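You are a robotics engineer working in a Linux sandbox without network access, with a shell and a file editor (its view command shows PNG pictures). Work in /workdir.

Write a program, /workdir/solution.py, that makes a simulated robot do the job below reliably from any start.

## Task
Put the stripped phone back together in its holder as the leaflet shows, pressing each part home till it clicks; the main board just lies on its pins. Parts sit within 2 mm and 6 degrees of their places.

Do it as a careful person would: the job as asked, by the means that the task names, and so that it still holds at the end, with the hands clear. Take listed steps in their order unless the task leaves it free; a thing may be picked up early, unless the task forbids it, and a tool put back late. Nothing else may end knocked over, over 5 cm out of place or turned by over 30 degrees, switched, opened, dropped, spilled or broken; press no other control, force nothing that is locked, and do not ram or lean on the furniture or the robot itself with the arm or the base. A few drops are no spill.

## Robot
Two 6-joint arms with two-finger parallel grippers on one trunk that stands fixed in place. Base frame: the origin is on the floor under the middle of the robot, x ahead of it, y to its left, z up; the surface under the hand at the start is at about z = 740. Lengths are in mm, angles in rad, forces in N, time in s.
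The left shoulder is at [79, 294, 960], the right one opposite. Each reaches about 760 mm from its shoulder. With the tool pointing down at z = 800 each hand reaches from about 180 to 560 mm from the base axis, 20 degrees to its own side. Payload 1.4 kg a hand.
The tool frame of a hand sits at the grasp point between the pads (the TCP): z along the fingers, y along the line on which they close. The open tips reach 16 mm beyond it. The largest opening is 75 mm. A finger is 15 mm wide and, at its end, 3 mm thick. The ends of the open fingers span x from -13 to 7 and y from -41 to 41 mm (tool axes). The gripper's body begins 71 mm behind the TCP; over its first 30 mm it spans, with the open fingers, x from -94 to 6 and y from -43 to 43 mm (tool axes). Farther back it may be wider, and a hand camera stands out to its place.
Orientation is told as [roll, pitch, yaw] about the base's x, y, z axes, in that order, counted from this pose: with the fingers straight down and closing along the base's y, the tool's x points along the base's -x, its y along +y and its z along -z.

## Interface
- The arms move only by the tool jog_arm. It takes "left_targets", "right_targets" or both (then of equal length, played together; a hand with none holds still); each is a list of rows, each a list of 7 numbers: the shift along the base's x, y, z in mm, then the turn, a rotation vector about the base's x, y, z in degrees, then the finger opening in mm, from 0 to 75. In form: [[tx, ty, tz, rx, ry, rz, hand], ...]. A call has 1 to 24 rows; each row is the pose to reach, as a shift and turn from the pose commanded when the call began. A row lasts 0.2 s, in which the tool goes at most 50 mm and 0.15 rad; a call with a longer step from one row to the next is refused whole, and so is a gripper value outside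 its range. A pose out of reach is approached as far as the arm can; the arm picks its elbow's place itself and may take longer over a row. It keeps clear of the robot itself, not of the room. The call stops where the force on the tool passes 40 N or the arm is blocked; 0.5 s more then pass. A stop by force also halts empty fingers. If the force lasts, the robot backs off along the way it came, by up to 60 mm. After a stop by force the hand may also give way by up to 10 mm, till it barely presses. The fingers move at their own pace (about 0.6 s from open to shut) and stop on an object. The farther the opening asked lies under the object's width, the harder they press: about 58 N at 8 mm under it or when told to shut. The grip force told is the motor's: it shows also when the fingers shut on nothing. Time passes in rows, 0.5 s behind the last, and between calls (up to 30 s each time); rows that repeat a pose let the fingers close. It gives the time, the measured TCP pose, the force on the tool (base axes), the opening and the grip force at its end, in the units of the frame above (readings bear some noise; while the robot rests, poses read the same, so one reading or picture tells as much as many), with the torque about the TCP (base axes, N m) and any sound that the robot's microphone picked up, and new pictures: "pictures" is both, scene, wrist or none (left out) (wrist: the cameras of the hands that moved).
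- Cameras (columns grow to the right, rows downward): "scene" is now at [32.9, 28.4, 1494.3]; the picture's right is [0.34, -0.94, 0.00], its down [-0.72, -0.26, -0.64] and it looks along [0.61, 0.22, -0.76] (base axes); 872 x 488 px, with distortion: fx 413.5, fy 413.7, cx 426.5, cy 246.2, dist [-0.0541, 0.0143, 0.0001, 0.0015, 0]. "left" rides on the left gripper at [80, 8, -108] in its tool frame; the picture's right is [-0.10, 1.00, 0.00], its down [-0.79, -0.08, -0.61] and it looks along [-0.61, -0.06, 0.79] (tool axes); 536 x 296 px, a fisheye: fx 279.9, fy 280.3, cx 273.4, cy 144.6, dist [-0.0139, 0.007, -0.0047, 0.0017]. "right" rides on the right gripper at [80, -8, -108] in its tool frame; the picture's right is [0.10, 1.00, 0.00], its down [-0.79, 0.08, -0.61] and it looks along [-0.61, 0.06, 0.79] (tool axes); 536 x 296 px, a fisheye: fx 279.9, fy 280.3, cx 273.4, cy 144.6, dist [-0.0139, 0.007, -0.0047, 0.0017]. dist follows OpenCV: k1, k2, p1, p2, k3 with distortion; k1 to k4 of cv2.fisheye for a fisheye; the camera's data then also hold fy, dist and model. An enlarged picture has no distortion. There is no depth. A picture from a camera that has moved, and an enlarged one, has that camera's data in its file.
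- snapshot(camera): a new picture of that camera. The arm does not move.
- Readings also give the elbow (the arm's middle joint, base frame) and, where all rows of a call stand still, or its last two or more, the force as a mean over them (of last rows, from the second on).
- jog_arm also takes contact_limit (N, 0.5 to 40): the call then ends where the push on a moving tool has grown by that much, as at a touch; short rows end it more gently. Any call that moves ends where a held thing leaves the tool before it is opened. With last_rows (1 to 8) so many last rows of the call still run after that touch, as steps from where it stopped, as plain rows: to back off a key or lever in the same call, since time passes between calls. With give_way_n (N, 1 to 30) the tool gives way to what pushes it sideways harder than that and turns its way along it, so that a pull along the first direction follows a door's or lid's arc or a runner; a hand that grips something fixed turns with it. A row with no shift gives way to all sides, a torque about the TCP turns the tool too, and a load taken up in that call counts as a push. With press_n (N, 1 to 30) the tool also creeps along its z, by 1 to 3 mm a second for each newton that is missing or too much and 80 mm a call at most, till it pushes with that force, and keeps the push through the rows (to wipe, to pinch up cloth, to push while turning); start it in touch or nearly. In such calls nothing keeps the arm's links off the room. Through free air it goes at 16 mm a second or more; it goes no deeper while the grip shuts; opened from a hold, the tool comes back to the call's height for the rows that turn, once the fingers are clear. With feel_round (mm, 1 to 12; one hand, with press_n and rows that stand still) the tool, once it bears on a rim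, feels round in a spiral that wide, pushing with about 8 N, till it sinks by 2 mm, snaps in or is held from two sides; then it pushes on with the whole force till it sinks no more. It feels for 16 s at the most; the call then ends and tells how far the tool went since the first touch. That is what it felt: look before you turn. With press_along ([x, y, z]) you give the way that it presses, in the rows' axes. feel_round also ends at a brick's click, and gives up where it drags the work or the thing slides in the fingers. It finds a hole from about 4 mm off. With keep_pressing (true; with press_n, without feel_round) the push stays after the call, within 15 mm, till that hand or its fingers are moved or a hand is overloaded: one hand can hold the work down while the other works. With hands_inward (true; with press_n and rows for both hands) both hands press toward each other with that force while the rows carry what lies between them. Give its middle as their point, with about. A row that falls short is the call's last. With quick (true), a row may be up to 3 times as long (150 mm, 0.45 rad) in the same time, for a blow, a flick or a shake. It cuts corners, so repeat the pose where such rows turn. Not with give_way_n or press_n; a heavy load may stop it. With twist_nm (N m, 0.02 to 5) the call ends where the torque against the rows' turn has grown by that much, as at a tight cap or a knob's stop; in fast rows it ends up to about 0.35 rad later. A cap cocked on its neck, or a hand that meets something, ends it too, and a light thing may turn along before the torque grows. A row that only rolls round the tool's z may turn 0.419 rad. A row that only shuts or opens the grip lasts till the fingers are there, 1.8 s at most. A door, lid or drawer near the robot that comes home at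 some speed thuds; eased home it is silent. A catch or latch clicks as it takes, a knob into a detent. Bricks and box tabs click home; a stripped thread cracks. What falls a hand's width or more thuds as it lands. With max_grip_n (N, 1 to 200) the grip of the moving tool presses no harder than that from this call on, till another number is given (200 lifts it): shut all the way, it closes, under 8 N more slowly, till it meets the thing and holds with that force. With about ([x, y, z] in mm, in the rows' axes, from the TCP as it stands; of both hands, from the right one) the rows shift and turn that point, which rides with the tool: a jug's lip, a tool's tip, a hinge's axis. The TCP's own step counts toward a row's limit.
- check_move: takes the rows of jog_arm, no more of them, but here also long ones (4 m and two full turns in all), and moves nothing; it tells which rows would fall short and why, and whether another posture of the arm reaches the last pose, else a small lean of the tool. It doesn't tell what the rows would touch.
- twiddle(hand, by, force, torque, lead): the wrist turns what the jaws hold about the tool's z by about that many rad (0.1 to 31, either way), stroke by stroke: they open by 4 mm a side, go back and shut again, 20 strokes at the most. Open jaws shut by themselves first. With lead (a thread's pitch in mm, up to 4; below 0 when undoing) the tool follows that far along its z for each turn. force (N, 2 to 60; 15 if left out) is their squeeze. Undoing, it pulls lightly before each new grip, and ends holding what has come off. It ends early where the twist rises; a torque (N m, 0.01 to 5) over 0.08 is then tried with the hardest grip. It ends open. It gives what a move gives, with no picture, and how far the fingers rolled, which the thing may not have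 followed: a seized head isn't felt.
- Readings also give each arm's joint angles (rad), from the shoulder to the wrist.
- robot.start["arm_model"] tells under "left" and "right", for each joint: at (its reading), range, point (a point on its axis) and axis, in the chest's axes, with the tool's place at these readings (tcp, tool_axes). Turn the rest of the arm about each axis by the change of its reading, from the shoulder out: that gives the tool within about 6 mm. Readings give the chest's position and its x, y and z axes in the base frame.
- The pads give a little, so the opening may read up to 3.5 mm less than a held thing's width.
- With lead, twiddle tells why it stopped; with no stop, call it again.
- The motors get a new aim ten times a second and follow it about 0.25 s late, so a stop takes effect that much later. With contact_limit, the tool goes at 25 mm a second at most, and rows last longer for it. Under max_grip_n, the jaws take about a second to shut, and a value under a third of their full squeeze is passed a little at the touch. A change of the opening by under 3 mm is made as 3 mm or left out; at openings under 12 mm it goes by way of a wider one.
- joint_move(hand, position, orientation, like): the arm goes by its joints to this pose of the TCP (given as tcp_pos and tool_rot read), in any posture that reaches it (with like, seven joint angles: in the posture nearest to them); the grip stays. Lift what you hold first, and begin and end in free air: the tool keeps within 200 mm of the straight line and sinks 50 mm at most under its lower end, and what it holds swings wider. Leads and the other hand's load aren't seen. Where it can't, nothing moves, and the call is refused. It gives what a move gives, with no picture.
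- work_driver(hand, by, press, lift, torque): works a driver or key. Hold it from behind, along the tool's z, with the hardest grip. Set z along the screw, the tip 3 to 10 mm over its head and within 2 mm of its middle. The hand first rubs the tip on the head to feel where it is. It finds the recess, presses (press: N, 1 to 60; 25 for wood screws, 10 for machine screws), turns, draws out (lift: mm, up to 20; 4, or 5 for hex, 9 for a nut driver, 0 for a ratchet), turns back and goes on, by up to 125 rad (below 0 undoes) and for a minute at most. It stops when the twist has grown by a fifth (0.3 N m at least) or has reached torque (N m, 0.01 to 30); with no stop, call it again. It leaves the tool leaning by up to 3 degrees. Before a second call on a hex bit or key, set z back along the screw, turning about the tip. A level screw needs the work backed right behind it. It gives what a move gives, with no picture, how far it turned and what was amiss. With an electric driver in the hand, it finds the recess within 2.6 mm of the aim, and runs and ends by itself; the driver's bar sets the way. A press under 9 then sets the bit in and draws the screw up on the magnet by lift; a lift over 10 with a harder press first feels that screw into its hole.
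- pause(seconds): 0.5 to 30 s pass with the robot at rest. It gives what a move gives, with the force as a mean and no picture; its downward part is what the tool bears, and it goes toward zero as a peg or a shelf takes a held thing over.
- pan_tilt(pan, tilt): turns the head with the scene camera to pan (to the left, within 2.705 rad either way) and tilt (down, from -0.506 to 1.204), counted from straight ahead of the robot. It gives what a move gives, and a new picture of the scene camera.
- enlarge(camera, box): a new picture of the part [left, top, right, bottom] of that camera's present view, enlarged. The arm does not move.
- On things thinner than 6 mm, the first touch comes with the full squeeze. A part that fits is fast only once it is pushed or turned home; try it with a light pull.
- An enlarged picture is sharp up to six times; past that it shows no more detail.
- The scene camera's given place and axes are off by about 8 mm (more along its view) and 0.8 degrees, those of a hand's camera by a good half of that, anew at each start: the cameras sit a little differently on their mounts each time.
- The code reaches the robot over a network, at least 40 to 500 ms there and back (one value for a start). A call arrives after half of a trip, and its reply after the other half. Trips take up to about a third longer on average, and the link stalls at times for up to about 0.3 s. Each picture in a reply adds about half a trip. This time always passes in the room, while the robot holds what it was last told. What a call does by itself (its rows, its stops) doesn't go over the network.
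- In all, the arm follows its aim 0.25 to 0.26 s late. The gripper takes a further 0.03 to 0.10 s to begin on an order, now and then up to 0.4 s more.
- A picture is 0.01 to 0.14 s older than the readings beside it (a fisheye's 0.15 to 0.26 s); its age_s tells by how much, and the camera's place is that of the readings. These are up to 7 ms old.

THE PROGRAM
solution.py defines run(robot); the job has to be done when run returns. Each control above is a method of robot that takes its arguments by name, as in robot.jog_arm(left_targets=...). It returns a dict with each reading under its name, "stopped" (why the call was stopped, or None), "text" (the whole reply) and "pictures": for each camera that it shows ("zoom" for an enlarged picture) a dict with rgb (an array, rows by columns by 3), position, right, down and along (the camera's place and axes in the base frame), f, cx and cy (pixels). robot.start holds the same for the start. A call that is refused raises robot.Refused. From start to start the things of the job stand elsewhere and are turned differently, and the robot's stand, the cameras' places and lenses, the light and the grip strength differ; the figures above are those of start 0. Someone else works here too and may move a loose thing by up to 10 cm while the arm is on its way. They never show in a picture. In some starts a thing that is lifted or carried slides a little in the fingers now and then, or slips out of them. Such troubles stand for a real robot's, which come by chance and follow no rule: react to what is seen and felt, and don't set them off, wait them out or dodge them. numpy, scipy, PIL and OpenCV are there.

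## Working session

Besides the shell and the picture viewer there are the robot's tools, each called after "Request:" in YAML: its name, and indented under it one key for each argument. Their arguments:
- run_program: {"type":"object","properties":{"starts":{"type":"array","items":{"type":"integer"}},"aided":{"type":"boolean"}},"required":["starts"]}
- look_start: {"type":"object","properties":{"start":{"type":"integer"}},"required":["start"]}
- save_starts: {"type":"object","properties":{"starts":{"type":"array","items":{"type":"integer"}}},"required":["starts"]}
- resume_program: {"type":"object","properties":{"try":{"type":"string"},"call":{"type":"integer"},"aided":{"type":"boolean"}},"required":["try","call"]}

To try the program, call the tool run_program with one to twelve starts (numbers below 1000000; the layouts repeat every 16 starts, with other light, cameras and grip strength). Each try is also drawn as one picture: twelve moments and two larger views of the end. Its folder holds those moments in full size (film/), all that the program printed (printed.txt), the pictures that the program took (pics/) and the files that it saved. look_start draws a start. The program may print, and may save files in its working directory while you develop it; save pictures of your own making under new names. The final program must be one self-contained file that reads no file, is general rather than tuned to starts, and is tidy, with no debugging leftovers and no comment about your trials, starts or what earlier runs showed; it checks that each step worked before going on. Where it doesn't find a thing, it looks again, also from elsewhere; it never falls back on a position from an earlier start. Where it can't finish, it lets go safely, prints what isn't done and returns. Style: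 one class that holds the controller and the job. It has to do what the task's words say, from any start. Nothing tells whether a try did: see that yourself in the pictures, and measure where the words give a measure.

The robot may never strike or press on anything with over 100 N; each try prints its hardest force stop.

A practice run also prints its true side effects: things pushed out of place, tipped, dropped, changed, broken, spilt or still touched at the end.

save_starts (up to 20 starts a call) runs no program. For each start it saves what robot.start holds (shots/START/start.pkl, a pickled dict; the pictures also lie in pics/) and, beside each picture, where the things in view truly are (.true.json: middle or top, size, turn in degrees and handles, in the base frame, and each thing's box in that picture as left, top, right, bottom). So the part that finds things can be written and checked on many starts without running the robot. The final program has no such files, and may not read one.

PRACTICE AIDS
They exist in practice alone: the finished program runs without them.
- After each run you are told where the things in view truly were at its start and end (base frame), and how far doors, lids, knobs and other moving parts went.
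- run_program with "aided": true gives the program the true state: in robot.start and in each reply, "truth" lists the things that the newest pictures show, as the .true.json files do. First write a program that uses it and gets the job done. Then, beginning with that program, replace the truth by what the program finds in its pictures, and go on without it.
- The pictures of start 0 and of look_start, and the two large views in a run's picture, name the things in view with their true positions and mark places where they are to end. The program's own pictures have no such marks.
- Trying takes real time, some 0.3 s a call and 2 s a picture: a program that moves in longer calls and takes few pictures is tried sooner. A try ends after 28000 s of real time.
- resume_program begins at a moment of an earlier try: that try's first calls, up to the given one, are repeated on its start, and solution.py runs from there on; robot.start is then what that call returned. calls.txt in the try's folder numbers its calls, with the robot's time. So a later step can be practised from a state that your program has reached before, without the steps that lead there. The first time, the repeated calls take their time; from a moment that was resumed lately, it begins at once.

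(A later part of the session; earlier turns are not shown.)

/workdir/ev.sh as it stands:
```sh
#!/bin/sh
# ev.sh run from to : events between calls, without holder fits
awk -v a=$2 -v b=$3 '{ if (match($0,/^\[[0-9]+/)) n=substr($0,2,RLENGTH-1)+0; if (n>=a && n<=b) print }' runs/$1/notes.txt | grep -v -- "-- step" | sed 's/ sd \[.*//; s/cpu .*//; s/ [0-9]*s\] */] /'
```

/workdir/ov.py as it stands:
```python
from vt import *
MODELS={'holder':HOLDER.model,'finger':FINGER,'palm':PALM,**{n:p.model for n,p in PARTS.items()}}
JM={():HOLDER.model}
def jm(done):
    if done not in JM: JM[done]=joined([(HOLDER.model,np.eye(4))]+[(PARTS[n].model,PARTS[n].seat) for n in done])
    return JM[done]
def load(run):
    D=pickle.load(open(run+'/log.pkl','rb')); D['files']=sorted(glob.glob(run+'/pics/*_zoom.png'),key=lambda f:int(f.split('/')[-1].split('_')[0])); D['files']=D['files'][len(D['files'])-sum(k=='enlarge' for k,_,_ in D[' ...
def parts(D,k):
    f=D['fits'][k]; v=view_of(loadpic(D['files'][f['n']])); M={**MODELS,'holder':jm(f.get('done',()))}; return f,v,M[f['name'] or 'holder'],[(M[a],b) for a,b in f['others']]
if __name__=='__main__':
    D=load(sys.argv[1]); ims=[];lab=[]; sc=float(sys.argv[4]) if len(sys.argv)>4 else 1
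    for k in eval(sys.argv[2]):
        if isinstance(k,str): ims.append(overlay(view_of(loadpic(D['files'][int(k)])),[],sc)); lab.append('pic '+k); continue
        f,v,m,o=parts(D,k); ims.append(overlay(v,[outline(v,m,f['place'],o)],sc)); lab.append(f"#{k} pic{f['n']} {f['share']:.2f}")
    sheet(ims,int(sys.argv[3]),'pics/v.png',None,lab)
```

```bash
cd /workdir && ./ev.sh 026_start49 400 570 | grep -v "fit#.* H " | cut -c1-230; cat tr.py
```

```text
[400] fit#100 main board 0.76 78 [0.0 -0.1 0.2 0.8 0.4 0.3]
[400] seen [0.4 0.6 2.2 -0.2 0.3 -0.3] (true [558.0, -25.0, 784.0] -90.00 0 [782.0, 786.0])
[406] fit#102 main board 0.80 84 [0.0 -0.5 -1.0 -0.2 0.3 -0.0]
[406] INSPECTED [0.4 -0.0 -0.0 -0.2 0.3 -0.3] (0.48 0.19) (true [558.0, -25.0, 781.0] -90.00 0 [779.0, 783.0])
[406] PLAN shield left 0 34 0.80 from [-104.4 6.0 -22.5 0.0 -0.0 30.0] to [0.0 28.0 4.0 0.0 0.0 0.0] 
[409] fit#103 shield 0.94 151 [-2.5 0.2 -0.3 0.5 0.2 2.2]
[413] lined 4 [5.1 3.4 16.1 1.6 -1.3 -0.6]
[419] lined 6 [-0.9 0.5 0.5 -2.9 -2.1 0.4]
[421] gripped [(29.0, 10.0), (29.0, 19.9)] [-0.8 0.7 0.6 -2.8 -2.1 0.4]
[422] STOPPED stopped in row 3 (left hand): the held thing left the tool; the commanded pose is now the measured one [4.1, 4.6]
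With the shield: it has slipped out of the fingers.
[427] FOUND shield [-103.1 8.1 -22.0 0.0 0.0 30.0] (true [538.0, 78.0, 757.0] -58.00 7 [754.0, 761.0])
[427] PLAN shield left 0 34 0.80 from [-103.1 8.1 -22.0 0.0 0.0 30.0] to [0.0 28.0 4.0 0.0 0.0 0.0] 
[430] fit#105 shield 0.86 78 [-1.4 0.2 -0.1 0.7 6.7 1.6]
[430] fit#106 shield 0.88 80 [-0.2 -0.5 -0.4 0.5 6.5 8.5]
[430] fit#107 shield 0.41 70 [2.4 -0.8 1.7 -6.8 5.0 -3.6]
[430] fit#108 shield 0.31 86 [3.2 -0.3 2.2 -17.2 2.7 4.0]
[430] fit#109 shield 0.46 93 [-0.1 -5.1 1.8 6.9 3.5 1.7]
[430] fit#110 shield 0.49 43 [-0.1 2.3 -0.6 1.1 -0.1 1.0]
[430] fit#111 shield 0.87 77 [1.8 -0.5 0.7 -0.5 -28.3 0.8]
[430] fit#112 shield 0.89 80 [-2.0 0.2 0.4 0.0 28.6 -0.0]
[430] fit#113 shield 0.52 50 [-1.2 0.4 2.5 -0.3 20.3 0.2]
[430] fit#114 shield 0.86 79 [0.0 0.2 0.1 0.1 -0.1 0.4]
[430] fit#115 shield 0.50 50 [1.1 -0.9 2.4 0.5 -20.3 -0.2]
[430] fit#116 shield 0.88 80 [-0.0 -0.4 0.2 -0.1 0.1 0.2]
[433] lined 3 [3.7 4.5 20.3 0.9 -6.9 -1.5]
[437] lined 4 [0.3 -0.7 -0.7 1.4 -4.2 -1.7]
[439] gripped [(29.9, 5.6), (29.3, 18.1)] [-0.4 -0.4 -0.7 1.4 -4.0 -1.7]
[442] fit#118 shield 0.73 81 [-0.1 0.3 0.2 -0.0 4.0 0.1]
[442] seen [-2.1 5.0 16.0 -0.3 3.2 1.0] (true [563.0, -23.0, 799.0] -87.00 4 [796.0, 802.0])
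[446] lined 4 [0.8 0.5 4.3 -2.2 1.9 0.2]
[447] fit#121 shield 0.88 77 [0.0 0.0 0.5 0.1 3.7 0.0]
[447] seen [2.8 -0.7 6.3 -2.1 1.7 0.1] (true [558.0, -28.0, 789.0] -88.00 4 [786.0, 793.0])
[452] lined 5 [0.7 1.0 5.1 -1.3 2.2 1.4]
[453] down [0.5 0.3 -1.4 -1.8 2.6 1.2] [-6.1, 5.0, 6.5]
[455] fit#123 shield 0.92 77 [-0.0 0.1 0.7 0.1 2.3 -0.1]
[455] seen [-0.1 0.7 1.3 -1.7 1.2 1.1] (true [559.0, -25.0, 785.0] -88.00 3 [782.0, 787.0])
[460] fit#125 shield 0.99 79 [-0.3 -0.1 -0.1 0.9 -0.1 0.6]
[460] INSPECTED [-0.3 -0.7 1.5 0.9 -0.1 1.6] (1.10 1.65) (true [559.0, -25.0, 784.0] -88.00 0 [782.0, 786.0])
[468] lined 7 [1.8 2.8 13.9 0.7 -0.8 -1.5]
[469] down [-0.7 0.4 -2.1 -0.3 0.1 -1.5] [-7.1, 5.0, 5.8]
[470] HEARD snap
[470] force [-4.17, 1.98, 18.0] [-1, 128, 56, 75, -30, -2]
[472] PLAN battery right 0 22 0.52 from [184.8 28.8 -22.5 0.0 0.0 -15.0] to [0.0 -13.0 0.0 0.0 0.0 0.0] 
[477] fit#126 battery 0.98 383 [2.3 0.3 -1.1 0.1 -0.1 -1.1]
[483] lined 6 [-1.7 4.2 10.6 2.5 0.4 0.1]
[507] lined 24 [2.4 -4.0 -5.1 1.3 -0.3 0.1]
With the battery: the hand does not line up.
[507] PLAN battery right 0 22 0.52 from [186.4 28.7 -22.6 0.0 -0.0 -16.1] to [0.0 -13.0 0.0 0.0 0.0 0.0] 
[510] fit#127 battery 0.99 389 [-0.1 0.3 -0.9 0.0 -0.1 -0.0]
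[513] lined 3 [-3.7 5.5 13.1 2.7 0.8 0.2]
[519] lined 6 [0.8 0.3 -0.6 3.8 -3.5 -0.2]
[521] gripped [(43.8, 4.6), (43.2, 19.9)] [1.0 -0.9 -2.1 3.8 -3.5 -0.2]
[524] fit#129 battery 0.85 190 [-0.2 -0.2 -0.4 0.2 3.2 0.2]
[524] seen [-4.1 -1.0 10.8 -3.0 3.0 1.1] (true [517.0, -21.0, 791.0] -89.00 4 [785.0, 797.0])
[528] lined 4 [-0.9 0.9 6.0 -0.6 0.1 -0.1]
[529] fit#131 battery 0.83 179 [-0.3 -0.2 -0.4 0.3 3.2 0.1]
[529] seen [0.3 1.9 8.4 -0.5 0.1 -0.3] (true [520.0, -25.0, 789.0] -90.00 1 [785.0, 793.0])
[532] lined 3 [-1.0 1.8 5.2 -0.6 0.3 0.2]
[533] down [1.3 0.4 2.2 -0.8 -0.6 0.5] [-3.2, -2.6, 9.8]
[535] fit#133 battery 0.60 200 [-0.2 -0.4 -0.3 0.2 3.1 0.3]
[535] seen [-0.1 0.4 3.8 -0.9 -0.6 0.8] (true [518.0, -25.0, 784.0] -89.00 1 [780.0, 788.0])
[538] fit#135 battery 0.76 181 [-0.2 -0.4 -0.3 0.1 3.0 0.2]
[538] seen [-1.7 2.6 13.2 -0.1 -0.1 0.8] (true [520.0, -24.0, 793.0] -89.00 0 [789.0, 797.0])
[541] lined 3 [-1.0 1.0 4.3 -0.4 -0.3 0.0]
[542] down [0.2 -0.6 3.1 -0.5 -1.1 0.4] [-6.6, -4.8, 8.7]
[544] fit#137 battery 0.78 197 [-0.2 -0.4 -0.2 0.2 3.2 0.1]
[544] seen [0.8 -0.1 4.1 -0.3 -0.9 0.3] (true [518.0, -26.0, 784.0] -89.00 1 [781.0, 788.0])
[545] down [1.7 0.2 2.9 -0.0 -1.5 0.6] [-6.1, -4.9, 8.6]
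[546] force [-7.14, -5.35, 20.67] [-3, 152, 35, 23, -52, 14]
[547] force [-7.2, -5.28, 25.34] [-3, 174, 54, 25, -69, 16]
[554] fit#139 battery 0.79 200 [-0.8 -0.4 0.5 -0.1 0.2 -0.9]
[554] INSPECTED [0.2 -0.1 1.5 -0.1 0.2 -0.2] (0.30 1.61) (true [518.0, -25.0, 782.0] -90.00 0 [778.0, 785.0])
[562] lined 7 [-1.3 0.4 5.5 6.4 -3.2 0.2]
[563] down [1.0 -0.9 -0.0 6.5 -4.6 0.7] [-3.9, -2.7, 7.8]
[564] HEARD snap
[564] force [-7.44, -4.9, 20.59] [-4, 146, 33, 35, -62, 19]
[566] PLAN back cover left 0 22 0.53 from [-190.0 47.5 -30.5 0.0 -0.0 -0.0] to [0.0 0.0 0.0 0.0 0.0 0.0] 
[570] fit#140 back cover 0.90 281 [-1.1 0.8 -1.4 -0.1 0.2 -0.2]
# tr.py run a b word: truth of a thing per call
import pickle,sys
D=pickle.load(open('runs/'+sys.argv[1]+'/log.pkl','rb')); c0=min(D['cks']); last=None
for i in range(int(sys.argv[2]),int(sys.argv[3])+1):
    k,kw,r=D['log'][i-1-c0]
    t=[(x['centre'],x['yaw'],x.get('tilt'),x['foot_top_z']) for x in r.get('truth') or [] if any(w in x['name'] for w in sys.argv[4:])]
    if t and t!=last: print(i,k,*t); last=t
```

```bash
cd /workdir && ls runs | tr '\n' ' '; python3 - <<'EOF'
import pickle,glob,re,numpy as np
for d in sorted(glob.glob('runs/0*_start*')):
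    try: D=pickle.load(open(d+'/log.pkl','rb')); L=D['log']
    except Exception: continue
    picks=[i for i,(k,kw,r) in enumerate(L) if kw.get('max_grip_n')==22]
    slips=[i for i,(k,kw,r) in enumerate(L) if 'left the tool' in str(r.get('stopped'))]
    print(d[5:],'picks',len(picks),'slips',[(i+1,picks.index(max(p for p in picks if p<i)) if any(p<i for p in picks) else None,i-max([p for p in picks if p<i] or [0]),L[i][2]['stopped'][11:17]) for i in slips])
    for i in slips:
        h='left' if 'left hand' in L[i][2]['stopped'] else 'right'
        print('     from',L[i-1][2][h+'_tcp_pos'],L[i-1][2][h+'_opening'],'to',L[i][2][h+'_tcp_pos'],'rows',len(L[i][1].get(h+'_targets',[])), L[i][2].get('heard'))
EOF
```

```text
002_start0 003_start14 004_start0 005_start0 006_start0 006_start3 007_start0 007_start3 009_start0 009_start1 009_start2 009_start3 009_start4 010_start0 011_start0 012_start0 013_start0 014_start0 015_start0 016_start0 017_start0 018_start0 019_start0 020_start0 021_start1 022_start0 022_start13 022_start14 022_start15 022_start2 022_start3 022_start4 022_start8 023_start0 024_start16 024_start17 024_start20 024_start24 024_start26 024_start29 024_start30 024_start31 025_start32 025_start33 025_start34 025_start35 025_start36 025_start37 025_start38 025_start39 025_start40 025_start41 025_start42 025_start43 026_start44 026_start45 026_start46 026_start47 026_start48 026_start49 026_start50 026_start51 010_start0 picks 0 slips []
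011_start0 picks 0 slips []
012_start0 picks 0 slips []
013_start0 picks 0 slips []
014_start0 picks 0 slips []
015_start0 picks 0 slips []
016_start0 picks 0 slips []
017_start0 picks 0 slips []
018_start0 picks 0 slips []
019_start0 picks 0 slips []
020_start0 picks 3 slips []
021_start1 picks 9 slips [(313, 6, 41, 'row 3 ')]
     from [557.6, -31.1, 803.2] 53.6 to [560.9, -32.8, 820.6] rows 4 None
022_start0 picks 8 slips [(130, 1, 46, 'row 4 ')]
     from [579.7, -5.6, 791.7] 22.5 to [585.0, -10.1, 819.8] rows 4 None
022_start13 picks 14 slips []
022_start14 picks 11 slips [(204, 2, 38, 'row 3 '), (558, 10, 1, 'row 4 ')]
     from [479.5, -69.4, 796.9] 20.9 to [486.1, -66.7, 822.7] rows 4 None
     from [555.0, -72.5, 805.7] 29.5 to [559.7, -66.9, 824.3] rows 7 None
022_start15 picks 4 slips []
022_start2 picks 12 slips []
022_start3 picks 12 slips []
022_start4 picks 13 slips []
022_start8 picks 9 slips []
023_start0 picks 0 slips []
024_start16 picks 8 slips []
024_start17 picks 1 slips [(61, 0, 1, 'row 5 ')]
     from [481.1, -33.3, 788.0] 21.1 to [540.2, -23.7, 837.3] rows 12 None
024_start20 picks 9 slips []
024_start24 picks 4 slips [(83, 0, 1, 'row 6 ')]
     from [482.4, -30.6, 791.4] 21.1 to [547.2, -20.8, 841.1] rows 12 None
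024_start26 picks 15 slips []
024_start29 picks 8 slips []
024_start30 picks 13 slips []
024_start31 picks 14 slips [(830, 12, 14, 'row 4 ')]Traceback (most recent call last):
  File "<stdin>", line 10, in <module>
KeyError: 'right_tcp_pos'
```

```bash
cd /workdir && cat p1.py
```

```text
"""Put the stripped phone back together in its holder.

All poses are 4 x 4 matrices in the phone's own axes: the origin in the middle of its floor, X across
it, Y toward its camera end, Z up. Lengths are in mm, angles in rad, forces in N.
"""
import itertools
from contextlib import suppress
from types import SimpleNamespace as Record

import cv2
import numpy as np
from numpy.linalg import LinAlgError, inv, norm, solve
from scipy.spatial import ConvexHull
from scipy.spatial.transform import Rotation


# ---------------------------------------------------------------------------------------- geometry

def pose(x=0.0, y=0.0, z=0.0, yaw=0.0):
    return motion([x, y, z, 0, 0, yaw])


def motion(twist):
    """The pose that a shift and a rotation vector describe."""
    matrix = np.eye(4)
    matrix[:3, :3] = cv2.Rodrigues(np.array(twist[3:], float))[0]
    matrix[:3, 3] = twist[:3]
    return matrix


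def twist_of(matrix):
    return np.r_[matrix[:3, 3], Rotation.from_matrix(matrix[:3, :3]).as_rotvec()]


def axes_at(axes, place):
    matrix = np.eye(4)
    matrix[:3, :3] = np.transpose(axes)
    matrix[:3, 3] = place
    return matrix


def apply(matrix, points):
    return np.asarray(points) @ matrix[:3, :3].T + matrix[:3, 3]


def yaw_of(matrix):
    return np.arctan2(matrix[1, 0], matrix[0, 0])


def tilt_of(matrix):
    return np.arccos(np.clip(matrix[2, 2], -1, 1))


def levelled(matrix, z):
    return pose(*matrix[:2, 3], z, yaw_of(matrix))


def apart(first, second):
    """The level distance between two poses."""
    return norm(first[:2, 3] - second[:2, 3])


def differ(first, second, spread):
    """Whether two poses lie farther apart than that covariance explains."""
    twist = twist_of(inv(first) @ second)
    return twist @ solve(spread, twist) > 18


def slopes(function, size, step=1e-3):
    """The value of a function at zero, and its Jacobian there."""
    value = function(np.zeros(size))
    return value, np.array([(function(d) - value) / step for d in step * np.eye(size)]).T


def variances(*deviations):
    return np.diag(np.square(deviations))


def carried(spread, matrix):
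    """The covariance of a twist about the axes of a pose, told in the axes in which that pose is given."""
    slope = slopes(lambda twist: twist_of(matrix @ motion(twist) @ inv(matrix)), 6, 1e-6)[1]
    return slope @ spread @ slope.T


def ramp(start, end, steps):
    return [start + (end - start) * k / steps for k in range(1, steps + 1)]


def rect(x, y, width, length):
    return np.array([[-1, -1], [1, -1], [1, 1], [-1, 1]]) * [width / 2, length / 2] + [x, y]


def disc(x, y, radius, sides=20):
    angles = np.arange(sides) * 2 * np.pi / sides
    return np.c_[np.cos(angles), np.sin(angles)] * radius * (1 + 3.3 / sides ** 2) + [x, y]


def stack(*layers):
    """The corners of a convex solid from outlines, each followed by its height."""
    return np.vstack([np.c_[outline, np.full(len(outline), z)] for outline, z in zip(layers[::2], layers[1::2])])


def prism(outline, low, high):
    return stack(outline, low, outline, high)


def mark(outline, z):
    """Something printed or stuck on a face at that height."""
    return prism(outline, z - 0.1, z + 0.01)


def rounded(x, y, width, length, radius):
    turns = np.pi + (np.arange(4)[:, None] * 2 + np.arange(3)).ravel() * np.pi / 4
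    core = np.repeat(rect(x, y, width - 2 * radius, length - 2 * radius), 3, axis=0)
    return core + radius * np.c_[np.cos(turns), np.sin(turns)]


def pebble(x, y, width, length, low, high, edge, corner):
    """A box whose upper edges and upright corners are rounded with these radii."""
    return np.vstack([stack(rounded(x, y, width - 2 * inset, length - 2 * inset, corner - inset), z)
                      for inset, z in ((0, low), (0, high - edge), (0.3 * edge, high - 0.3 * edge), (edge, high))])


def walls(x, y, width, length, section):
    """Four walls round an opening; their section is given as (distance outward, height)."""
    rings = np.array([stack(rect(x, y, width + 2 * out, length + 2 * out), z) for out, z in section])
    return [(rings[:, [k, (k + 1) % 4]].reshape(-1, 3), "dark") for k in range(4)]


def build(*solids, shade=0.4):
    """A model, for tracing rays and edges, from convex solids given as (corners, material).
    shade: how much darker its sides look than its top."""
    planes, edges, owners, feet = [], [], [], []
    for index, (corners, _) in enumerate(solids):
        faces = ConvexHull(corners).equations
        faces = faces[np.unique(faces.round(5) + 0.0, axis=0, return_index=True)[1]]
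        on_face = (np.abs(corners @ faces[:, :3].T + faces[:, 3]) < 1e-5).astype(int)
        ends = corners[np.argwhere(np.triu(on_face @ on_face.T >= 2, 1))]
        low, high = corners[:, 2].min(), corners[:, 2].max()
        if high - low < 0.2:
            ends = ends[ends[:, :, 2].min(1) == high]
        planes.append(faces)
        edges.append(ends)
        owners += [index] * len(ends)
        feet.append((ends[:, :, 2].max(1) == low) & (high - low > 1))
    return Record(planes=np.vstack(planes).astype(np.float32), edges=np.vstack(edges), owners=np.array(owners),
                  feet=np.concatenate(feet), firsts=np.cumsum([0] + [len(p) for p in planes[:-1]]),
                  materials=np.array([list(COLOURS).index(material) for _, material in solids]), shade=shade,
                  solids=solids)


def joined(scene):
    """One model from (model, pose) pairs."""
    return build(*[(apply(place, corners), material) for model, place in scene for corners, material in model.solids],
                 shade=0)


def trace(model, origins, rays):
    """How far along each ray the model is met, which of its solids, and how level the face is there."""
    toward = rays.astype(np.float32) @ model.planes[:, :3].T
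    toward[np.abs(toward) < 1e-9] = 1e-9
    reach = -(origins.astype(np.float32) @ model.planes[:, :3].T + model.planes[:, 3]) / toward
    enter = np.maximum.reduceat(np.where(toward < 0, reach, -1e9), model.firsts, axis=1)
    leave = np.minimum.reduceat(np.where(toward > 0, reach, 1e9), model.firsts, axis=1)
    enter[(enter > leave) | (enter < 0)] = 1e6
    depth = enter.min(1)
    level = model.planes[np.abs(reach - depth[:, None]).argmin(1), 2] if model.shade else np.ones(len(rays))
    return depth, enter.argmin(1), level


def gap(model, points):
    """About how far the nearest of the points is outside the model."""
    beyond = points @ model.planes[:, :3].T + model.planes[:, 3]
    return np.maximum.reduceat(beyond, model.firsts, axis=1).min()


def tones(rgb):
    """Brightness and two hues on a logarithmic scale, so that their steps hardly depend on the light."""
    mix = np.array([[1 / 3, 1 / 3, 1 / 3], [2, 0, -2], [-2, 4, -2]], np.float32)
    return np.log(np.maximum(rgb, 0) + 15, dtype=np.float32) @ mix.T


def pixels(image, points):
    points = points.astype(np.float32)
    return cv2.remap(image, points[..., 0], points[..., 1], cv2.INTER_CUBIC, borderMode=cv2.BORDER_REPLICATE)


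# ------------------------------------------------------------------------------ the phone, the hand

COLOURS = dict(mat=(150, 137, 112), table=(141, 139, 129), metal=(170, 170, 168), steel=(170, 170, 168),
               dark=(66, 65, 65), grey=(85, 85, 88), white=(212, 206, 194), strip=(190, 122, 52), pink=(200, 140, 152),
               blue=(70, 100, 160), green=(65, 112, 82), gold=(160, 124, 46), yellow=(212, 180, 90),
               orange=(194, 104, 57), hand=(70, 69, 68))
MATERIALS = np.array(list(COLOURS))
TONES = tones(np.array(list(COLOURS.values())))
SHINY = np.isin(MATERIALS, ["metal", "steel"])

MAT = -30.5
STAND = MAT + 8
WALL = [(0, 0), (0, 2.1), (0.5, 2.75), (1.15, 2.75), (1.15, 0)]


def part(size, seat, solids, grip=3.5, back=0.0, mouth=2.5, turns=1, clicks=True, tall=False):
    """size: of the body; seat: its foot's place in the phone; grip: how far the fingertips reach below its top;
    back: how far behind its middle they take it; mouth: how far over the seat it finds its guides;
    turns: how many ways round it fits (0: any); tall: it can be pushed home while it is held."""
    return Record(size=np.array(size, float), seat=pose(*seat), model=build(*solids), grip=grip, back=back,
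                  mouth=mouth, turns=turns, clicks=clicks, tall=tall)


def module(width, length, material):
    return pebble(0, 0, width, length, 0.1, 6, 0.42, 0.75), material


# In the order of the leaflet.
PARTS = {
    "earpiece": part((20, 11, 6), (13, 53.5, 0), [
        module(20, 11, "white"), (mark(rect(0, 2.15, 14.05, 3.55), 6), "dark"),
        (mark(rect(0, -3.5, 12.1, 3.3), 6), "strip")]),
    "camera": part((18, 16, 6), (-15, 51, 0), [
        module(18, 16, "metal"), (prism(disc(0, 2, 4.9), 6, 7.4), "dark"),
        (mark(disc(0, 2, 2.25), 7.4), "blue"), (mark(rect(0, -6.1, 12.1, 3.35), 6), "strip")]),
    "charging port": part((16, 15, 6), (0, -52, 0), [
        module(16, 15, "blue"), (mark(rect(0, -3.3, 7.9, 7.5), 6.2), "metal"),
        (mark(rect(0, 5.4, 12.15, 3.3), 6), "strip")]),
    "motor": part((12, 12, 6), (-17.5, -52, 0), [
        (stack(disc(0, 0, 5.2), 0, disc(0, 0, 6), 0.62, disc(0, 0, 6), 5.63, disc(0, 0, 5.68), 6), "gold"),
        (mark(disc(0, 0, 4.23), 6.17), "dark")], turns=0),
    "loudspeaker": part((14, 17, 6), (17.5, -51, 0), [
        module(14, 17, "dark"), (mark(rect(0, -1.75, 10.1, 9.6), 6.1), "metal"),
        (mark(rect(0, -1.75, 7.6, 7.05), 6.12), "grey"), (mark(rect(0, 6.4, 10.2, 3.3), 6), "strip")]),
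    "main board": part((48, 22, 1.6), (0, 28, 2.4), [
        (prism(rect(0, 0, 48, 21.9), -0.3, 1.6), "green"),
        (stack(rect(0, 0, 27, 15), 1.6, rect(0, 0, 27, 15), 2.7, rect(0, 0, 25.2, 12.6), 3.9), "dark"),
        (mark(rect(-20.1, -4, 6, 10.3), 1.6), "white")], grip=2.6, mouth=4.2, clicks=False),
    "shield": part((30, 18, 4), (0, 28, 4), [(prism(rounded(0, 0, 29.9, 18, 0.85), 0.25, 3.85), "metal")],
                   grip=2.8, back=-1.5, mouth=2, turns=2),
    "battery": part((44, 52, 7), (0, -13, 0), [
        (pebble(0, 0, 44, 52, 0, 7, 0.4, 0.8), "dark"), (mark(rect(0, 19.05, 42.3, 3.25), 7), "yellow"),
        (mark(rect(0, 23.5, 20.25, 3.3), 7), "strip"), (mark(rect(-6.3, -19.05, 21.1, 6.25), 7), "white")],
        grip=4.2, tall=True),
    "back cover": part((58, 128, 10), (0, 0, 0), [
        (pebble(0, 0, 58, 128, 0.6, 10, 1.1, 2.75), "orange"), (prism(rect(0, -64, 8.65, 0.03), 3.1, 5.9), "dark"),
        *[(mark(disc(x, y, 0.6, 6), 10), "grey") for x in (14, 17, 20) for y in (-55, -52, -49)],
        (mark(disc(-15, 53, 7), 10), "dark"), (mark(disc(-2, 53, 1.95, 12), 10), "white")],
        grip=6.5, back=14, tall=True),
}

HOLDER = Record(size=np.array([100.0, 164, 0]), turns=1, model=build(
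    (pebble(0, 0, 100, 164, MAT, -17.4, 0.4, 5.2), "dark"),
    (pebble(0, 0, 58, 128, -6, -0.05, 0.7, 2.7), "dark"),
    (prism(rect(0, 0, 51.6, 120.4), -4, 0), "metal"),
    *[(mark(rect(*gap), 0), "dark") for gap in ((17.5, -40.75, 16.6, 1.5), (-9.75, -52, 1.5, 16))],
    *[(prism(rect(0, y, 31.3, 11.8), -17.4, -2), "metal") for y in (-70, 70)],
    *[(mark(disc(x, y, 0.9, 6), -0.7), "dark") for x in (-9, 9) for y in (-70, 70)],
    *walls(0, 0, 51.6, 124.3, [(0, 0), (0, 2.5), (0.7, 2.5), (2.05, 0)]),
    *[wall for name in ("camera", "earpiece", "charging port", "loudspeaker", "motor", "battery")
      for wall in walls(*PARTS[name].seat[:2, 3], *PARTS[name].size[:2] + 0.55, WALL)],
    *[(mark(rect(x, y, width, 3.25), 0), "strip") for x, y, width in [
        (-15, 45.5, 14.15), (13, 50.35, 16.25), (0, 10.6, 20.1), (0, -46.95, 12.15), (17.5, -44.95, 10.1)]],
    (prism(rect(0, 28, 12, 12), 0, 2.25), "pink"),
    *[(prism(rect(x, 28.7, 7, 18.6), 0, 2.4), "steel") for x in (-20.5, 20.5)],
    *[(stack(disc(x, y, 1.3, 8), 2.4, disc(x, y, 1.3, 8), 5.35, disc(x, y, 0.4, 8), 7.4), "steel")
      for x, y in ((-20, 34), (20, 25))], shade=0))

BENCH = build((prism(rect(0, 0, 520, 240), MAT - 6, MAT), "mat"),
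              (prism(rect(0, 0, 2000, 2000), MAT - 50, MAT - 6), "table"), shade=0)

# The finger on the tool's +y side, from its pad's plane: its solids, and the stretches of its outline that the
# hand's camera sees, each with a number of points.
FINGER = build(
    (np.array([[6.5, 0, 16.2], [-5.2, 0, 16.2], [6.5, 3.2, 16.2], [-5.2, 3.2, 16.2],
               [6.5, 0, -12], [-31, 0, -12], [6.5, 8, -12], [-31, 8, -12]]), "hand"),
    (np.array([[6.5, 0, -12], [-31, 0, -12], [6.5, 8, -12], [-31, 8, -12],
               [6.5, 0, -71], [-86, 0, -71], [6.5, 38, -71], [-86, 38, -71]]), "hand"))
FINGER_OUTLINE = [((5.74, 6.8, -6), (5.79, 3.08, 14.99), 14), ((6.31, 2.28, 15.23), (6.46, 1.31, 15.32), 3),
                  ((6.38, 0.1, 16.05), (-3, 0.06, 16.2), 10), ((-6, 0.04, 15.15), (-22, 0.18, -2.45), 12),
                  ((-22, 0.36, -2.23), (-40, 1.51, -22.49), 8)]
PALM = build((prism(rect(-44, 0, 100, 86), -110, -71), "hand"))
PAD = np.array([(x, 0, z) for x in np.arange(6.4, -24, -0.5) for z in np.arange(16.1, 0, -0.5)
                if x > min(-8.2, -4.7 - 0.91 * (16.1 - z))])
FINGER_POINTS = np.vstack([np.linspace(a, b, 12) for a, b in FINGER.edges] + [[[-8.2, 0, 16.2], [-8.2, 3.2, 16.2]]])
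WRIST_POINTS = np.array([*itertools.product((-94, 6), (-43, 43), (-71, -101)),
                         *itertools.product((60, 100), (-28, 0, 28), (-92, -135))])
MIRROR = np.diag([1.0, -1, 1, 1])
DOWN = axes_at([[0, -1, 0], [-1, 0, 0], [0, 0, -1]], [0, 0, 0])


def hand_scene(tool, opening):
    finger = pose(y=opening / 2)
    return [(FINGER, tool @ finger), (FINGER, tool @ MIRROR @ finger), (PALM, tool)]


def hand_points(opening):
    finger = FINGER_POINTS + [0, opening / 2, 0]
    return np.vstack([finger, finger * [1, -1, 1], WRIST_POINTS])


def fingers_at(place, turn, lean, depth):
    """The tool's pose with its pads that deep below a place, turned about the vertical and leaning forward."""
    tool = pose(yaw=turn) @ motion([0, 0, 0, lean, 0, 0]) @ DOWN
    pad = apply(tool, PAD)
    lowest = pad[:, 2].min()
    tool[:3, 3] = -np.r_[pad[pad[:, 2] <= lowest + depth, :2].mean(0), lowest + depth]
    return pose(*place) @ tool
```

```bash
cd /workdir && cat p2.py; cat mv.py st.py
```

```text
# ------------------------------------------------------------------------------------------ vision

def view_of(picture):
    """An enlarged picture as a pinhole view."""
    return Record(rgb=cv2.GaussianBlur(picture["rgb"].astype(np.float32), (0, 0), 0.8), f=picture["f"],
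                  centre=np.array([picture["cx"], picture["cy"]]), size=np.array(picture["rgb"].shape[1::-1]),
                  given=camera_of(picture))


def camera_of(picture):
    return axes_at([picture["right"], picture["down"], picture["along"]], picture["position"])


def project(view, points):
    return points[..., :2] / np.maximum(points[..., 2:], 5) * view.f + view.centre


def rays_of(view, spots):
    return np.c_[(spots - view.centre) / view.f, np.ones(len(spots))]


def inside(view, spots, margin=5):
    return ((spots > margin) & (spots < view.size - margin)).all(-1)


def render(scene, rays):
    """What the camera's rays meet among (model, pose) pairs: its depth, pair, solid, material and tone."""
    met = Record(depth=np.full(len(rays), 1e6), pair=np.full(len(rays), -1), solid=np.zeros(len(rays), int),
                 material=np.zeros(len(rays), int), shade=np.zeros(len(rays)))
    for index, (model, place) in enumerate(scene):
        back = inv(place)
        depth, solid, level = trace(model, back[None, :3, 3], rays @ back[:3, :3].T)
        near = depth < met.depth
        met.depth[near], met.pair[near], met.solid[near] = depth[near], index, solid[near]
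        met.material[near], met.shade[near] = model.materials[solid[near]], model.shade * (1 - level[near])
    met.tone = TONES[met.material] - np.outer(met.shade, [1, 0, 0])
    return met


def samples_of(view, place, edges, counts):
    """Points on edges that are in the picture, with their spots and normals there and how a twist moves them."""
    edge = np.repeat(np.arange(len(counts)), counts)
    share = (np.arange(len(edge)) - (np.cumsum(counts) - counts)[edge] + 0.5) / counts[edge]
    along = edges[edge, 1] - edges[edge, 0]
    points = edges[edge, 0] + along * share[:, None]
    seen = apply(place, points)
    spots = project(view, seen)
    normals = (project(view, apply(place, points + 1e-3 * along)) - spots)[:, ::-1] * [-1, 1]
    normals /= norm(normals, axis=1, keepdims=True) + 1e-12
    scale = view.f / seen[:, 2]
    pull = np.c_[normals, -(normals * seen[:, :2]).sum(1) / seen[:, 2]] @ place[:3, :3] * scale[:, None]
    samples = Record(edge=edge, points=points, depth=seen[:, 2], spots=spots, normals=normals, scale=scale,
                     slopes=np.c_[pull, np.cross(points, pull)])
    return only(samples, inside(view, spots) & (seen[:, 2] > 30))


def only(record, kept):
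    return Record(**{key: value[kept] for key, value in vars(record).items()})


def outline(view, model, place, others=()):
    """Samples of the model's edges that show, each with the step in tone that is expected across it."""
    ends = project(view, apply(place, model.edges))
    counts = np.clip(norm(ends[:, 1] - ends[:, 0], axis=1) / 8 + 0.82, 0, 80).astype(int)
    samples = samples_of(view, place, model.edges, counts)
    sides = [render([(model, place), *others], rays_of(view, samples.spots + way * samples.normals))
             for way in (-0.4, 0.4)]
    own = [(side.pair == 0) & (side.solid == model.owners[samples.edge]) & (np.abs(side.depth - samples.depth) < 0.8)
           for side in sides]
    hidden = [(side.depth < samples.depth - 0.8) | (MATERIALS[side.material] == "hand") for side in sides]
    samples.step = sides[1].tone - sides[0].tone
    samples.unsure = (SHINY[sides[0].material] | SHINY[sides[1].material]) & (np.abs(samples.step[:, 0]) < 0.7)
    toward = inv(place)[:3, 3] - samples.points
    shaded = (model.feet[samples.edge] & (np.abs(sides[0].depth - sides[1].depth) < 0.6)
              & (toward[:, 2] < 0.9 * norm(toward, axis=1)))
    crease = own[0] & samples.unsure & (np.abs(samples.step[:, 0]) > 0.37)
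    border = (own[0] != own[1]) & (norm(samples.step, axis=1) > 0.2)
    return only(samples, (crease | border) & ~hidden[0] & ~hidden[1] & ~shaded)


def finger_outline(view, opening, place):
    """Samples of the outlines of both fingers, for the tool at that place."""
    edges = np.array([stretch[:2] for stretch in FINGER_OUTLINE]) + [0, opening / 2, 0]
    samples = samples_of(view, place, np.vstack([edges, edges[:, ::-1] * [1, -1, 1]]),
                         np.array([stretch[2] for stretch in FINGER_OUTLINE] * 2))
    samples.step = np.tile([1.0, 0, 0], (len(samples.edge), 1))
    samples.unsure = np.zeros(len(samples.edge), bool)
    return samples


def profiles(view, samples, reach):
    """Across each sample: the offsets, the picture's slope there, and how well that is the expected step."""
    offsets = np.arange(-reach - 1, reach + 1.1)
    lines = samples.spots[:, None] + offsets[:, None] * samples.normals[:, None]
    aside = samples.normals[:, None, ::-1] * [1, -1]
    colours = sum(pixels(view.rgb, lines + way * aside) for way in (-2, 0, 2)) / 3
    tone = tones(colours)
    change = tone[:, 2:] - tone[:, :-2]
    way = samples.step * ~np.outer(samples.unsure, [True, False, False])
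    free = 0.5 * samples.unsure
    match = (change @ way[..., None])[..., 0] + np.abs(change[..., 0]) * free[:, None]
    return offsets[1:-1], colours[:, 2:] - colours[:, :-2], match / np.hypot(norm(way, axis=1), free)[:, None]


def sweep(view, samples, spread, reach):
    """The twist within that spread that lays the samples best on edges, sought three directions at a time."""
    offsets, _, match = profiles(view, samples, reach)
    match = np.clip(match, 0, 0.15) + 0.1 * np.clip(match, 0, 1)
    match = cv2.GaussianBlur(match, (2 * (reach // 4) + 1, 1), reach / 12 + 0.3)
    root = np.linalg.cholesky(spread)
    _, sizes, ways = np.linalg.svd(samples.slopes @ root, full_matrices=False)
    ways = ways @ root.T * np.minimum(3, 0.7 * reach * np.sqrt(len(match)) / (sizes + 1e-9))[:, None]
    grid = np.mgrid[-1:1:17j, -1:1:17j, -1:1:13j].reshape(3, -1).T
    best = np.zeros(6)
    for first, span in ((0, 1), (3, 1), (0, 0.3), (2, 0.4)):
        twists = best + span * grid @ ways[first:first + 3]
        index = np.clip(np.rint(twists @ samples.slopes.T - offsets[0]).astype(int), 0, len(offsets) - 1)
        score = match[np.arange(len(match)), index].mean(1)
        best = twists[np.argmax(score * (1 - 0.01 * ((twists @ inv(spread)) * twists).sum(1)))]
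    return best


def edge_offsets(view, samples, reach):
    """Where the edge near each sample lies, and whether there is one."""
    offsets, slope, match = profiles(view, samples, reach + 1)
    rows = np.arange(len(match))
    peak = (match * np.exp(-0.5 * (offsets / reach) ** 2))[:, 1:-1].argmax(1) + 1
    found = match[rows, peak] > 0.04
    height = (slope @ slope[rows, peak][..., None])[..., 0]
    for _ in range(2):
        peak = np.clip(peak + height[rows[:, None], peak[:, None] + [-1, 0, 1]].argmax(1) - 1, 1, len(offsets) - 2)
    before, top, after = (height[rows, peak + k] for k in (-1, 0, 1))
    found &= (top >= before) & (top >= after)
    return offsets[peak] + 0.5 * (before - after) / np.minimum(before - 2 * top + after, -1e-9), found


def fit(view, sampler, guess, spread):
    """Fit the edges that the sampler gives for a pose to the picture, near a guess with that covariance.
    Edges may seem shifted toward their dark side, and the whole thing a little swollen: both are fitted along.
    Gives the pose, its covariance, and the share and number of the samples that agree."""
    result = Record(place=guess, prior=spread, spread=spread, share=0.0, count=0)
    samples = sampler(guess)
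    if len(samples.edge) < 12:
        return result
    reach = min(60, 3 * np.sqrt(np.mean((samples.slopes @ spread) * samples.slopes) * 6))
    place, narrowing = guess, 1.0
    while reach * narrowing > 5 and len(samples.edge) >= 12:
        place = place @ motion(sweep(view, samples, spread * narrowing ** 2, int(reach * narrowing) + 2))
        samples = sampler(place)
        narrowing *= 0.4
    prior = np.diag(np.r_[np.zeros(6), 4.0, 200.0])
    prior[:6, :6] = inv(spread)
    unit = max(1, 0.18 * np.median(samples.scale)) if len(samples.edge) else 1
    for stage, reach in enumerate(np.rint(unit * np.array([4.5, 3, 3]))):
        if len(samples.edge) < 12:
            return result
        offsets, found = edge_offsets(view, samples, reach)
        outward = samples.points - samples.points.mean(0)
        matrix = np.c_[samples.slopes, -np.tanh(3 * samples.step[:, 0]) * ~samples.unsure,
                       (samples.slopes[:, :3] * outward).sum(1) / norm(outward, axis=1).mean()]
        start = np.r_[twist_of(inv(place) @ guess), 0, 0]
        noise = 0.25 + np.bincount(samples.edge)[samples.edge] * ((0.04 * samples.scale) ** 2 + 0.02)
        change = np.zeros(8)
        for width in (1, 0.6, 0.4, 0.3, 0.3, 0.3):
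            weights = found / (1 + ((offsets - matrix @ change) / (width * reach)) ** 2) ** 2 / noise
            information = matrix.T * weights @ matrix
            change = solve(information + prior, matrix.T @ (weights * offsets) + prior @ start)
        place = place @ motion(change[:6])
        agree = found & (np.abs(offsets - matrix @ change) < 1.2 * unit)
        samples = sampler(place) if stage == 0 else moved(samples, change[:6])
    return Record(place=place, prior=spread, spread=inv(information + prior)[:6, :6], share=agree.mean(),
                  count=len(agree))


def moved(samples, twist):
    samples.spots = samples.spots + samples.normals * (samples.slopes @ twist)[:, None]
    return samples


def evidence(view, model, place, others):
    """How well the model at that place explains what the other things leave unexplained there, up to 1."""
    spots = project(view, apply(place, model.edges.reshape(-1, 3)))
    margin = 0.2 * np.ptp(spots, axis=0)
    grid = np.dstack(np.meshgrid(*np.linspace(spots.min(0) - margin, spots.max(0) + margin, 40).T))
    shown = inside(view, grid).ravel()
    rays = rays_of(view, grid.reshape(-1, 2)[shown])
    there, absent = render([(model, place), *others], rays), render(others, rays)
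    own = there.pair == 0
    if own.sum() < 100 or own.all():
        return 0.0
    seen = tones(pixels(view.rgb, grid)).reshape(-1, 3)[shown]
    seen -= np.clip(np.median((seen - there.tone)[~own], axis=0), -0.3, 0.3)
    for met in (there, absent):
        faces = (met.pair * len(COLOURS) + met.material) * 2 + (met.shade > 0.2)
        for face in np.unique(faces[SHINY[met.material]]):
            met.tone[faces == face] += np.clip(np.median((seen - met.tone)[faces == face], axis=0), -0.5, 0.5)
    misfits = [np.tanh((((seen - met.tone) * [1, 0.7, 0.7]) ** 2).sum(1) / 0.6) for met in (there, absent)]
    return 1 - (misfits[0].mean() + 0.02) / (misfits[1].mean() + 0.02)


def mosaic(view, tiles):
    """A view, magnified and overlaid with closer ones from the same place."""
    zoom = tiles[0].f / view.f
    rgb = cv2.resize(view.rgb, None, fx=zoom, fy=zoom)
    whole = Record(rgb=rgb, f=tiles[0].f, centre=(view.centre + 0.5) * zoom - 0.5, size=np.array(rgb.shape[1::-1]),
                   given=view.given)
    for tile in tiles:
        ratio = whole.f / tile.f
        cv2.warpAffine(tile.rgb, np.c_[ratio * np.eye(2), whole.centre - ratio * tile.centre], tuple(whole.size),
                       rgb, borderMode=cv2.BORDER_TRANSPARENT)
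    return whole


def search(view, item, middle, span, swing=np.pi, count=1):
    """The likeliest poses of an item that lies on the level of a pose, within a span of it: the picture is
    laid flat on the item's top and matched with a drawing of the item, turned all ways."""
    cell = min(item.size[:2].mean() / 20, 2.5)
    half = int(norm(item.size[:2]) / 2 / cell + 7)
    level = middle @ pose(z=item.size[2])

    def grid(nx, ny):
        y, x = np.mgrid[-ny:ny + 1, -nx:nx + 1] * cell
        return apply(level, np.dstack([x, y, 0 * x]))

    steps = (np.array(span) / cell).astype(int)
    spots = project(view, grid(*steps + half))
    blur = 0.35 * cell * view.f / level[2, 3]
    flat = cv2.GaussianBlur(tones(pixels(cv2.GaussianBlur(view.rgb, (0, 0), blur), spots)), (0, 0), 0.6)
    slope = np.array(np.gradient(flat, axis=(0, 1))) * inside(view, spots, 2)[..., None]
    slope /= np.sqrt((slope ** 2).sum((0, 3), keepdims=True) + 0.05 ** 2)
    feature = -(np.gradient(slope[0], axis=0) + np.gradient(slope[1], axis=1)).astype(np.float32)
    rays = grid(half, half).reshape(-1, 3)
    best = np.zeros(2 * steps[::-1] + 1, np.float32)
    angles = np.zeros_like(best)
    swing = min(swing, np.pi / item.turns) if item.turns else 0
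    for angle in np.linspace(-swing, swing, 2 * int(np.ceil(swing / 0.132)) + 1):
        met = render([(item.model, middle @ pose(yaw=angle))], rays)
        for gleam in (0.4, -0.5) if SHINY[item.model.materials[0]] else (0,):
            drawing = met.tone - TONES[0] + np.outer(SHINY[met.material], [gleam, 0, 0])
            drawing = cv2.GaussianBlur(drawing.reshape(2 * half + 1, -1, 3).astype(np.float32), (0, 0), 0.7)
            weight = np.sqrt((np.array(np.gradient(drawing, axis=(0, 1))) ** 2).sum((0, 3))).sum()
            score = cv2.matchTemplate(feature, drawing, cv2.TM_CCORR) / weight
            angles[score > best] = angle
            best = np.maximum(best, score)
    found = []
    for _ in range(count):
        _, score, _, (x, y) = cv2.minMaxLoc(best)
        found.append((score, middle @ pose(*(np.array([x, y]) - steps) * cell, 0, angles[y, x])))
        cv2.circle(best, (x, y), 8, 0, -1)
    return found
# mv.py "[(run,fit),...]" cols size [raw]: crops round the fitted thing
from ov import *
ims=[];lab=[];C={}; N=int(sys.argv[3])
for r,k in eval(sys.argv[1]):
    r='runs/'+r; D=C[r]=C.get(r) or load(r); f,v,m,o=parts(D,k); pl=f['place']
    if 'refit' in sys.argv: R=fit(v,lambda p:outline(v,m,p,o),f['guess'],f['prior']); pl=R.place; f['share']=R.share; print(r,k,twist_of(inv(f['place'])@pl)*[1,1,1,57,57,57])
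    u=project(v,apply(pl,m.edges.reshape(-1,3))); c=(u.min(0)+u.max(0))/2; w=np.ptp(u,axis=0).max()*float(next((a[1:] for a in sys.argv if a[0]=='x'),1.6)); sc=N/w
    a=overlay(v,[] if 'raw' in sys.argv else [outline(v,m,pl,o)],sc); a=cv2.getRectSubPix(a,(N,N),tuple((c+.5)*sc-.5)); ims.append(a); lab.append(f"{r[5:]} #{k} {f['share']:.2f}")
sheet(ims,int(sys.argv[2]),'pics/v.png',None,lab)
# per part: calls used, presses, troubles
import sys,re,glob
for r in sorted(glob.glob('runs/'+sys.argv[1]+'*')):
    L=open(r+'/notes.txt').read().splitlines(); out=[];cur=None;n=0
    for l in L:
        m=re.match(r'\[(\d+) ',l); n=int(m[1]) if m else n
        m=re.search(r'-- step (.*)',l)
        if m and (not cur or cur['name']!=m[1]): cur=dict(name=m[1],a=n,ev=''); out.append(cur)
        if not cur: continue
        cur['b']=n
        for k,c in (('gripped','G'),('  down','d'),('INSPECTED','i'),('HEARD snap','!'),('HEARD pop','<pop>'),('HEARD thud','<thud>'),('STOPPED','S'),('WIDE','w'),('slipped','<slip>'),('line up','<line>'),('not where','<lost>'),('not clear','<unclear>'),('guides','<guides>'),('squarely','<square>'),('out of reach','<reach>'),('FOUND','F')):
            if k in l: cur['ev']+=c
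    print(r[5:],L[-2][:30] if len(L)>1 else '', L[-1]); print('   ',' | '.join(f"{c['name'].split()[-1][:5]} {c['a']}+{c['b']-c['a']} {c['ev'][:70]}" for c in out))
```

```bash
cd /workdir && grep -n "fit#1[3-6][0-9] \|^With\|seen\|INSP" runs/026_start51/notes.txt | sed -n '/fit#140 /,$p' | sed 's/ sd \[.*//' | cut -c1-200 | head -70; grep -l joint_move runs/02*/calls.txt
```

```text
339:[515 905s]     fit#140 H 0.87 477 [-0.6 -13.3 13.3 0.4 0.2 -0.1]
343:[520 930s]     fit#141 main board 0.88 113 [-0.6 0.1 -1.3 -1.3 0.4 -0.7]
344:[520 930s]     fit#142 main board 0.89 114 [-0.6 1.8 -1.2 -1.2 0.4 -0.7]
345:[520 930s]     fit#143 main board 0.32 114 [0.7 -4.4 -1.9 -0.3 2.5 -2.8]
346:[520 930s]     fit#144 main board 0.24 83 [-0.5 3.6 1.0 -0.3 7.7 -2.0]
347:[520 930s]     fit#145 main board 0.88 113 [0.0 0.0 -0.0 0.0 -0.0 -0.0]
353:[535 951s]     fit#146 H 0.71 497 [0.8 -0.5 0.3 0.0 0.0 -0.0]
354:[535 951s]     fit#147 main board 0.85 88 [-0.1 -0.3 -0.5 -0.9 0.8 -0.1]
355:[535 951s]   seen [0.3 -0.0 16.0 -0.8 0.2 -0.5] (true [558.0, -25.0, 797.0] -90.00 0 [795.0, 799.0])
357:[542 958s]     fit#148 H 0.56 782 [0.3 -0.2 0.1 0.0 0.0 -0.0]
358:[542 958s]     fit#149 main board 0.76 82 [-0.1 -0.0 -0.5 1.8 0.9 0.1]
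359:[542 958s]   seen [-0.3 0.5 2.2 3.2 -0.5 0.4] (true [558.0, -25.0, 784.0] -90.00 3 [781.0, 786.0])
362:[565 988s]     fit#150 H 0.57 768 [0.4 -0.1 0.2 -0.0 0.1 0.0]
363:[565 988s]     fit#151 main board 0.78 81 [0.0 -0.2 -0.2 3.0 0.3 -0.3]
364:[565 988s]   seen [-0.1 0.9 1.9 5.6 -0.7 -0.5] (true [559.0, -25.0, 783.0] -90.00 5 [780.0, 786.0])
365:[568 992s]     fit#152 H 0.67 566 [-0.3 0.2 0.3 -0.0 -0.0 0.1]
366:[568 992s]     fit#153 main board 0.86 83 [-0.0 -0.3 -0.6 0.8 0.6 -0.3]
367:[568 992s]   seen [1.2 2.5 12.1 4.3 -0.9 -0.5] (true [560.0, -26.0, 793.0] -90.00 6 [790.0, 797.0])
370:[582 1010s]     fit#154 H 0.60 727 [-1.4 1.3 -0.3 -0.0 0.0 0.2]
371:[582 1010s]     fit#155 main board 0.70 82 [-0.1 -0.3 -0.5 4.0 0.8 -0.3]
372:[582 1010s]   seen [2.4 -0.9 4.5 6.9 -1.2 -0.7] (true [557.0, -27.0, 786.0] -91.00 9 [782.0, 790.0])
373:[586 1016s]     fit#156 H 0.68 512 [1.8 -0.5 0.4 -0.0 -0.0 -0.2]
374:[586 1016s]     fit#157 main board 0.79 94 [0.0 -0.0 -0.6 4.3 0.6 -0.4]
375:[586 1016s]   seen [3.0 -0.2 17.8 8.1 -2.1 -0.8] (true [558.0, -28.0, 799.0] -91.00 10 [794.0, 804.0])
378:[596 1030s]     fit#158 H 0.54 773 [-1.2 0.1 -0.4 0.0 0.1 0.1]
379:[596 1030s]     fit#159 main board 0.77 87 [-0.0 -0.0 -0.4 5.6 0.6 -0.2]
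380:[596 1030s]   seen [0.2 1.1 1.6 7.8 -0.0 -0.2] (true [559.0, -25.0, 783.0] -90.00 8 [779.0, 786.0])
381:[601 1036s]     fit#160 H 0.68 636 [0.6 0.1 0.7 0.0 0.0 -0.0]
382:[601 1036s]     fit#161 main board 0.72 81 [0.1 -0.7 -1.0 -0.4 0.5 0.1]
383:[601 1036s]   INSPECTED [0.3 0.4 -0.0 -0.4 0.5 -0.1] (0.44 0.32) (true [559.0, -25.0, 781.0] -90.00 0 [779.0, 783.0])
runs/023_start0/calls.txt
```

```bash
cd /workdir && python3 mv.py "[('026_start46',205),('026_start46',207),('026_start46',211),('026_start46',212),('026_start46',219),('026_start46',227),('026_start46',256),('026_start49',106)]" 4 400 x2.2
```

```text
(no output)
```

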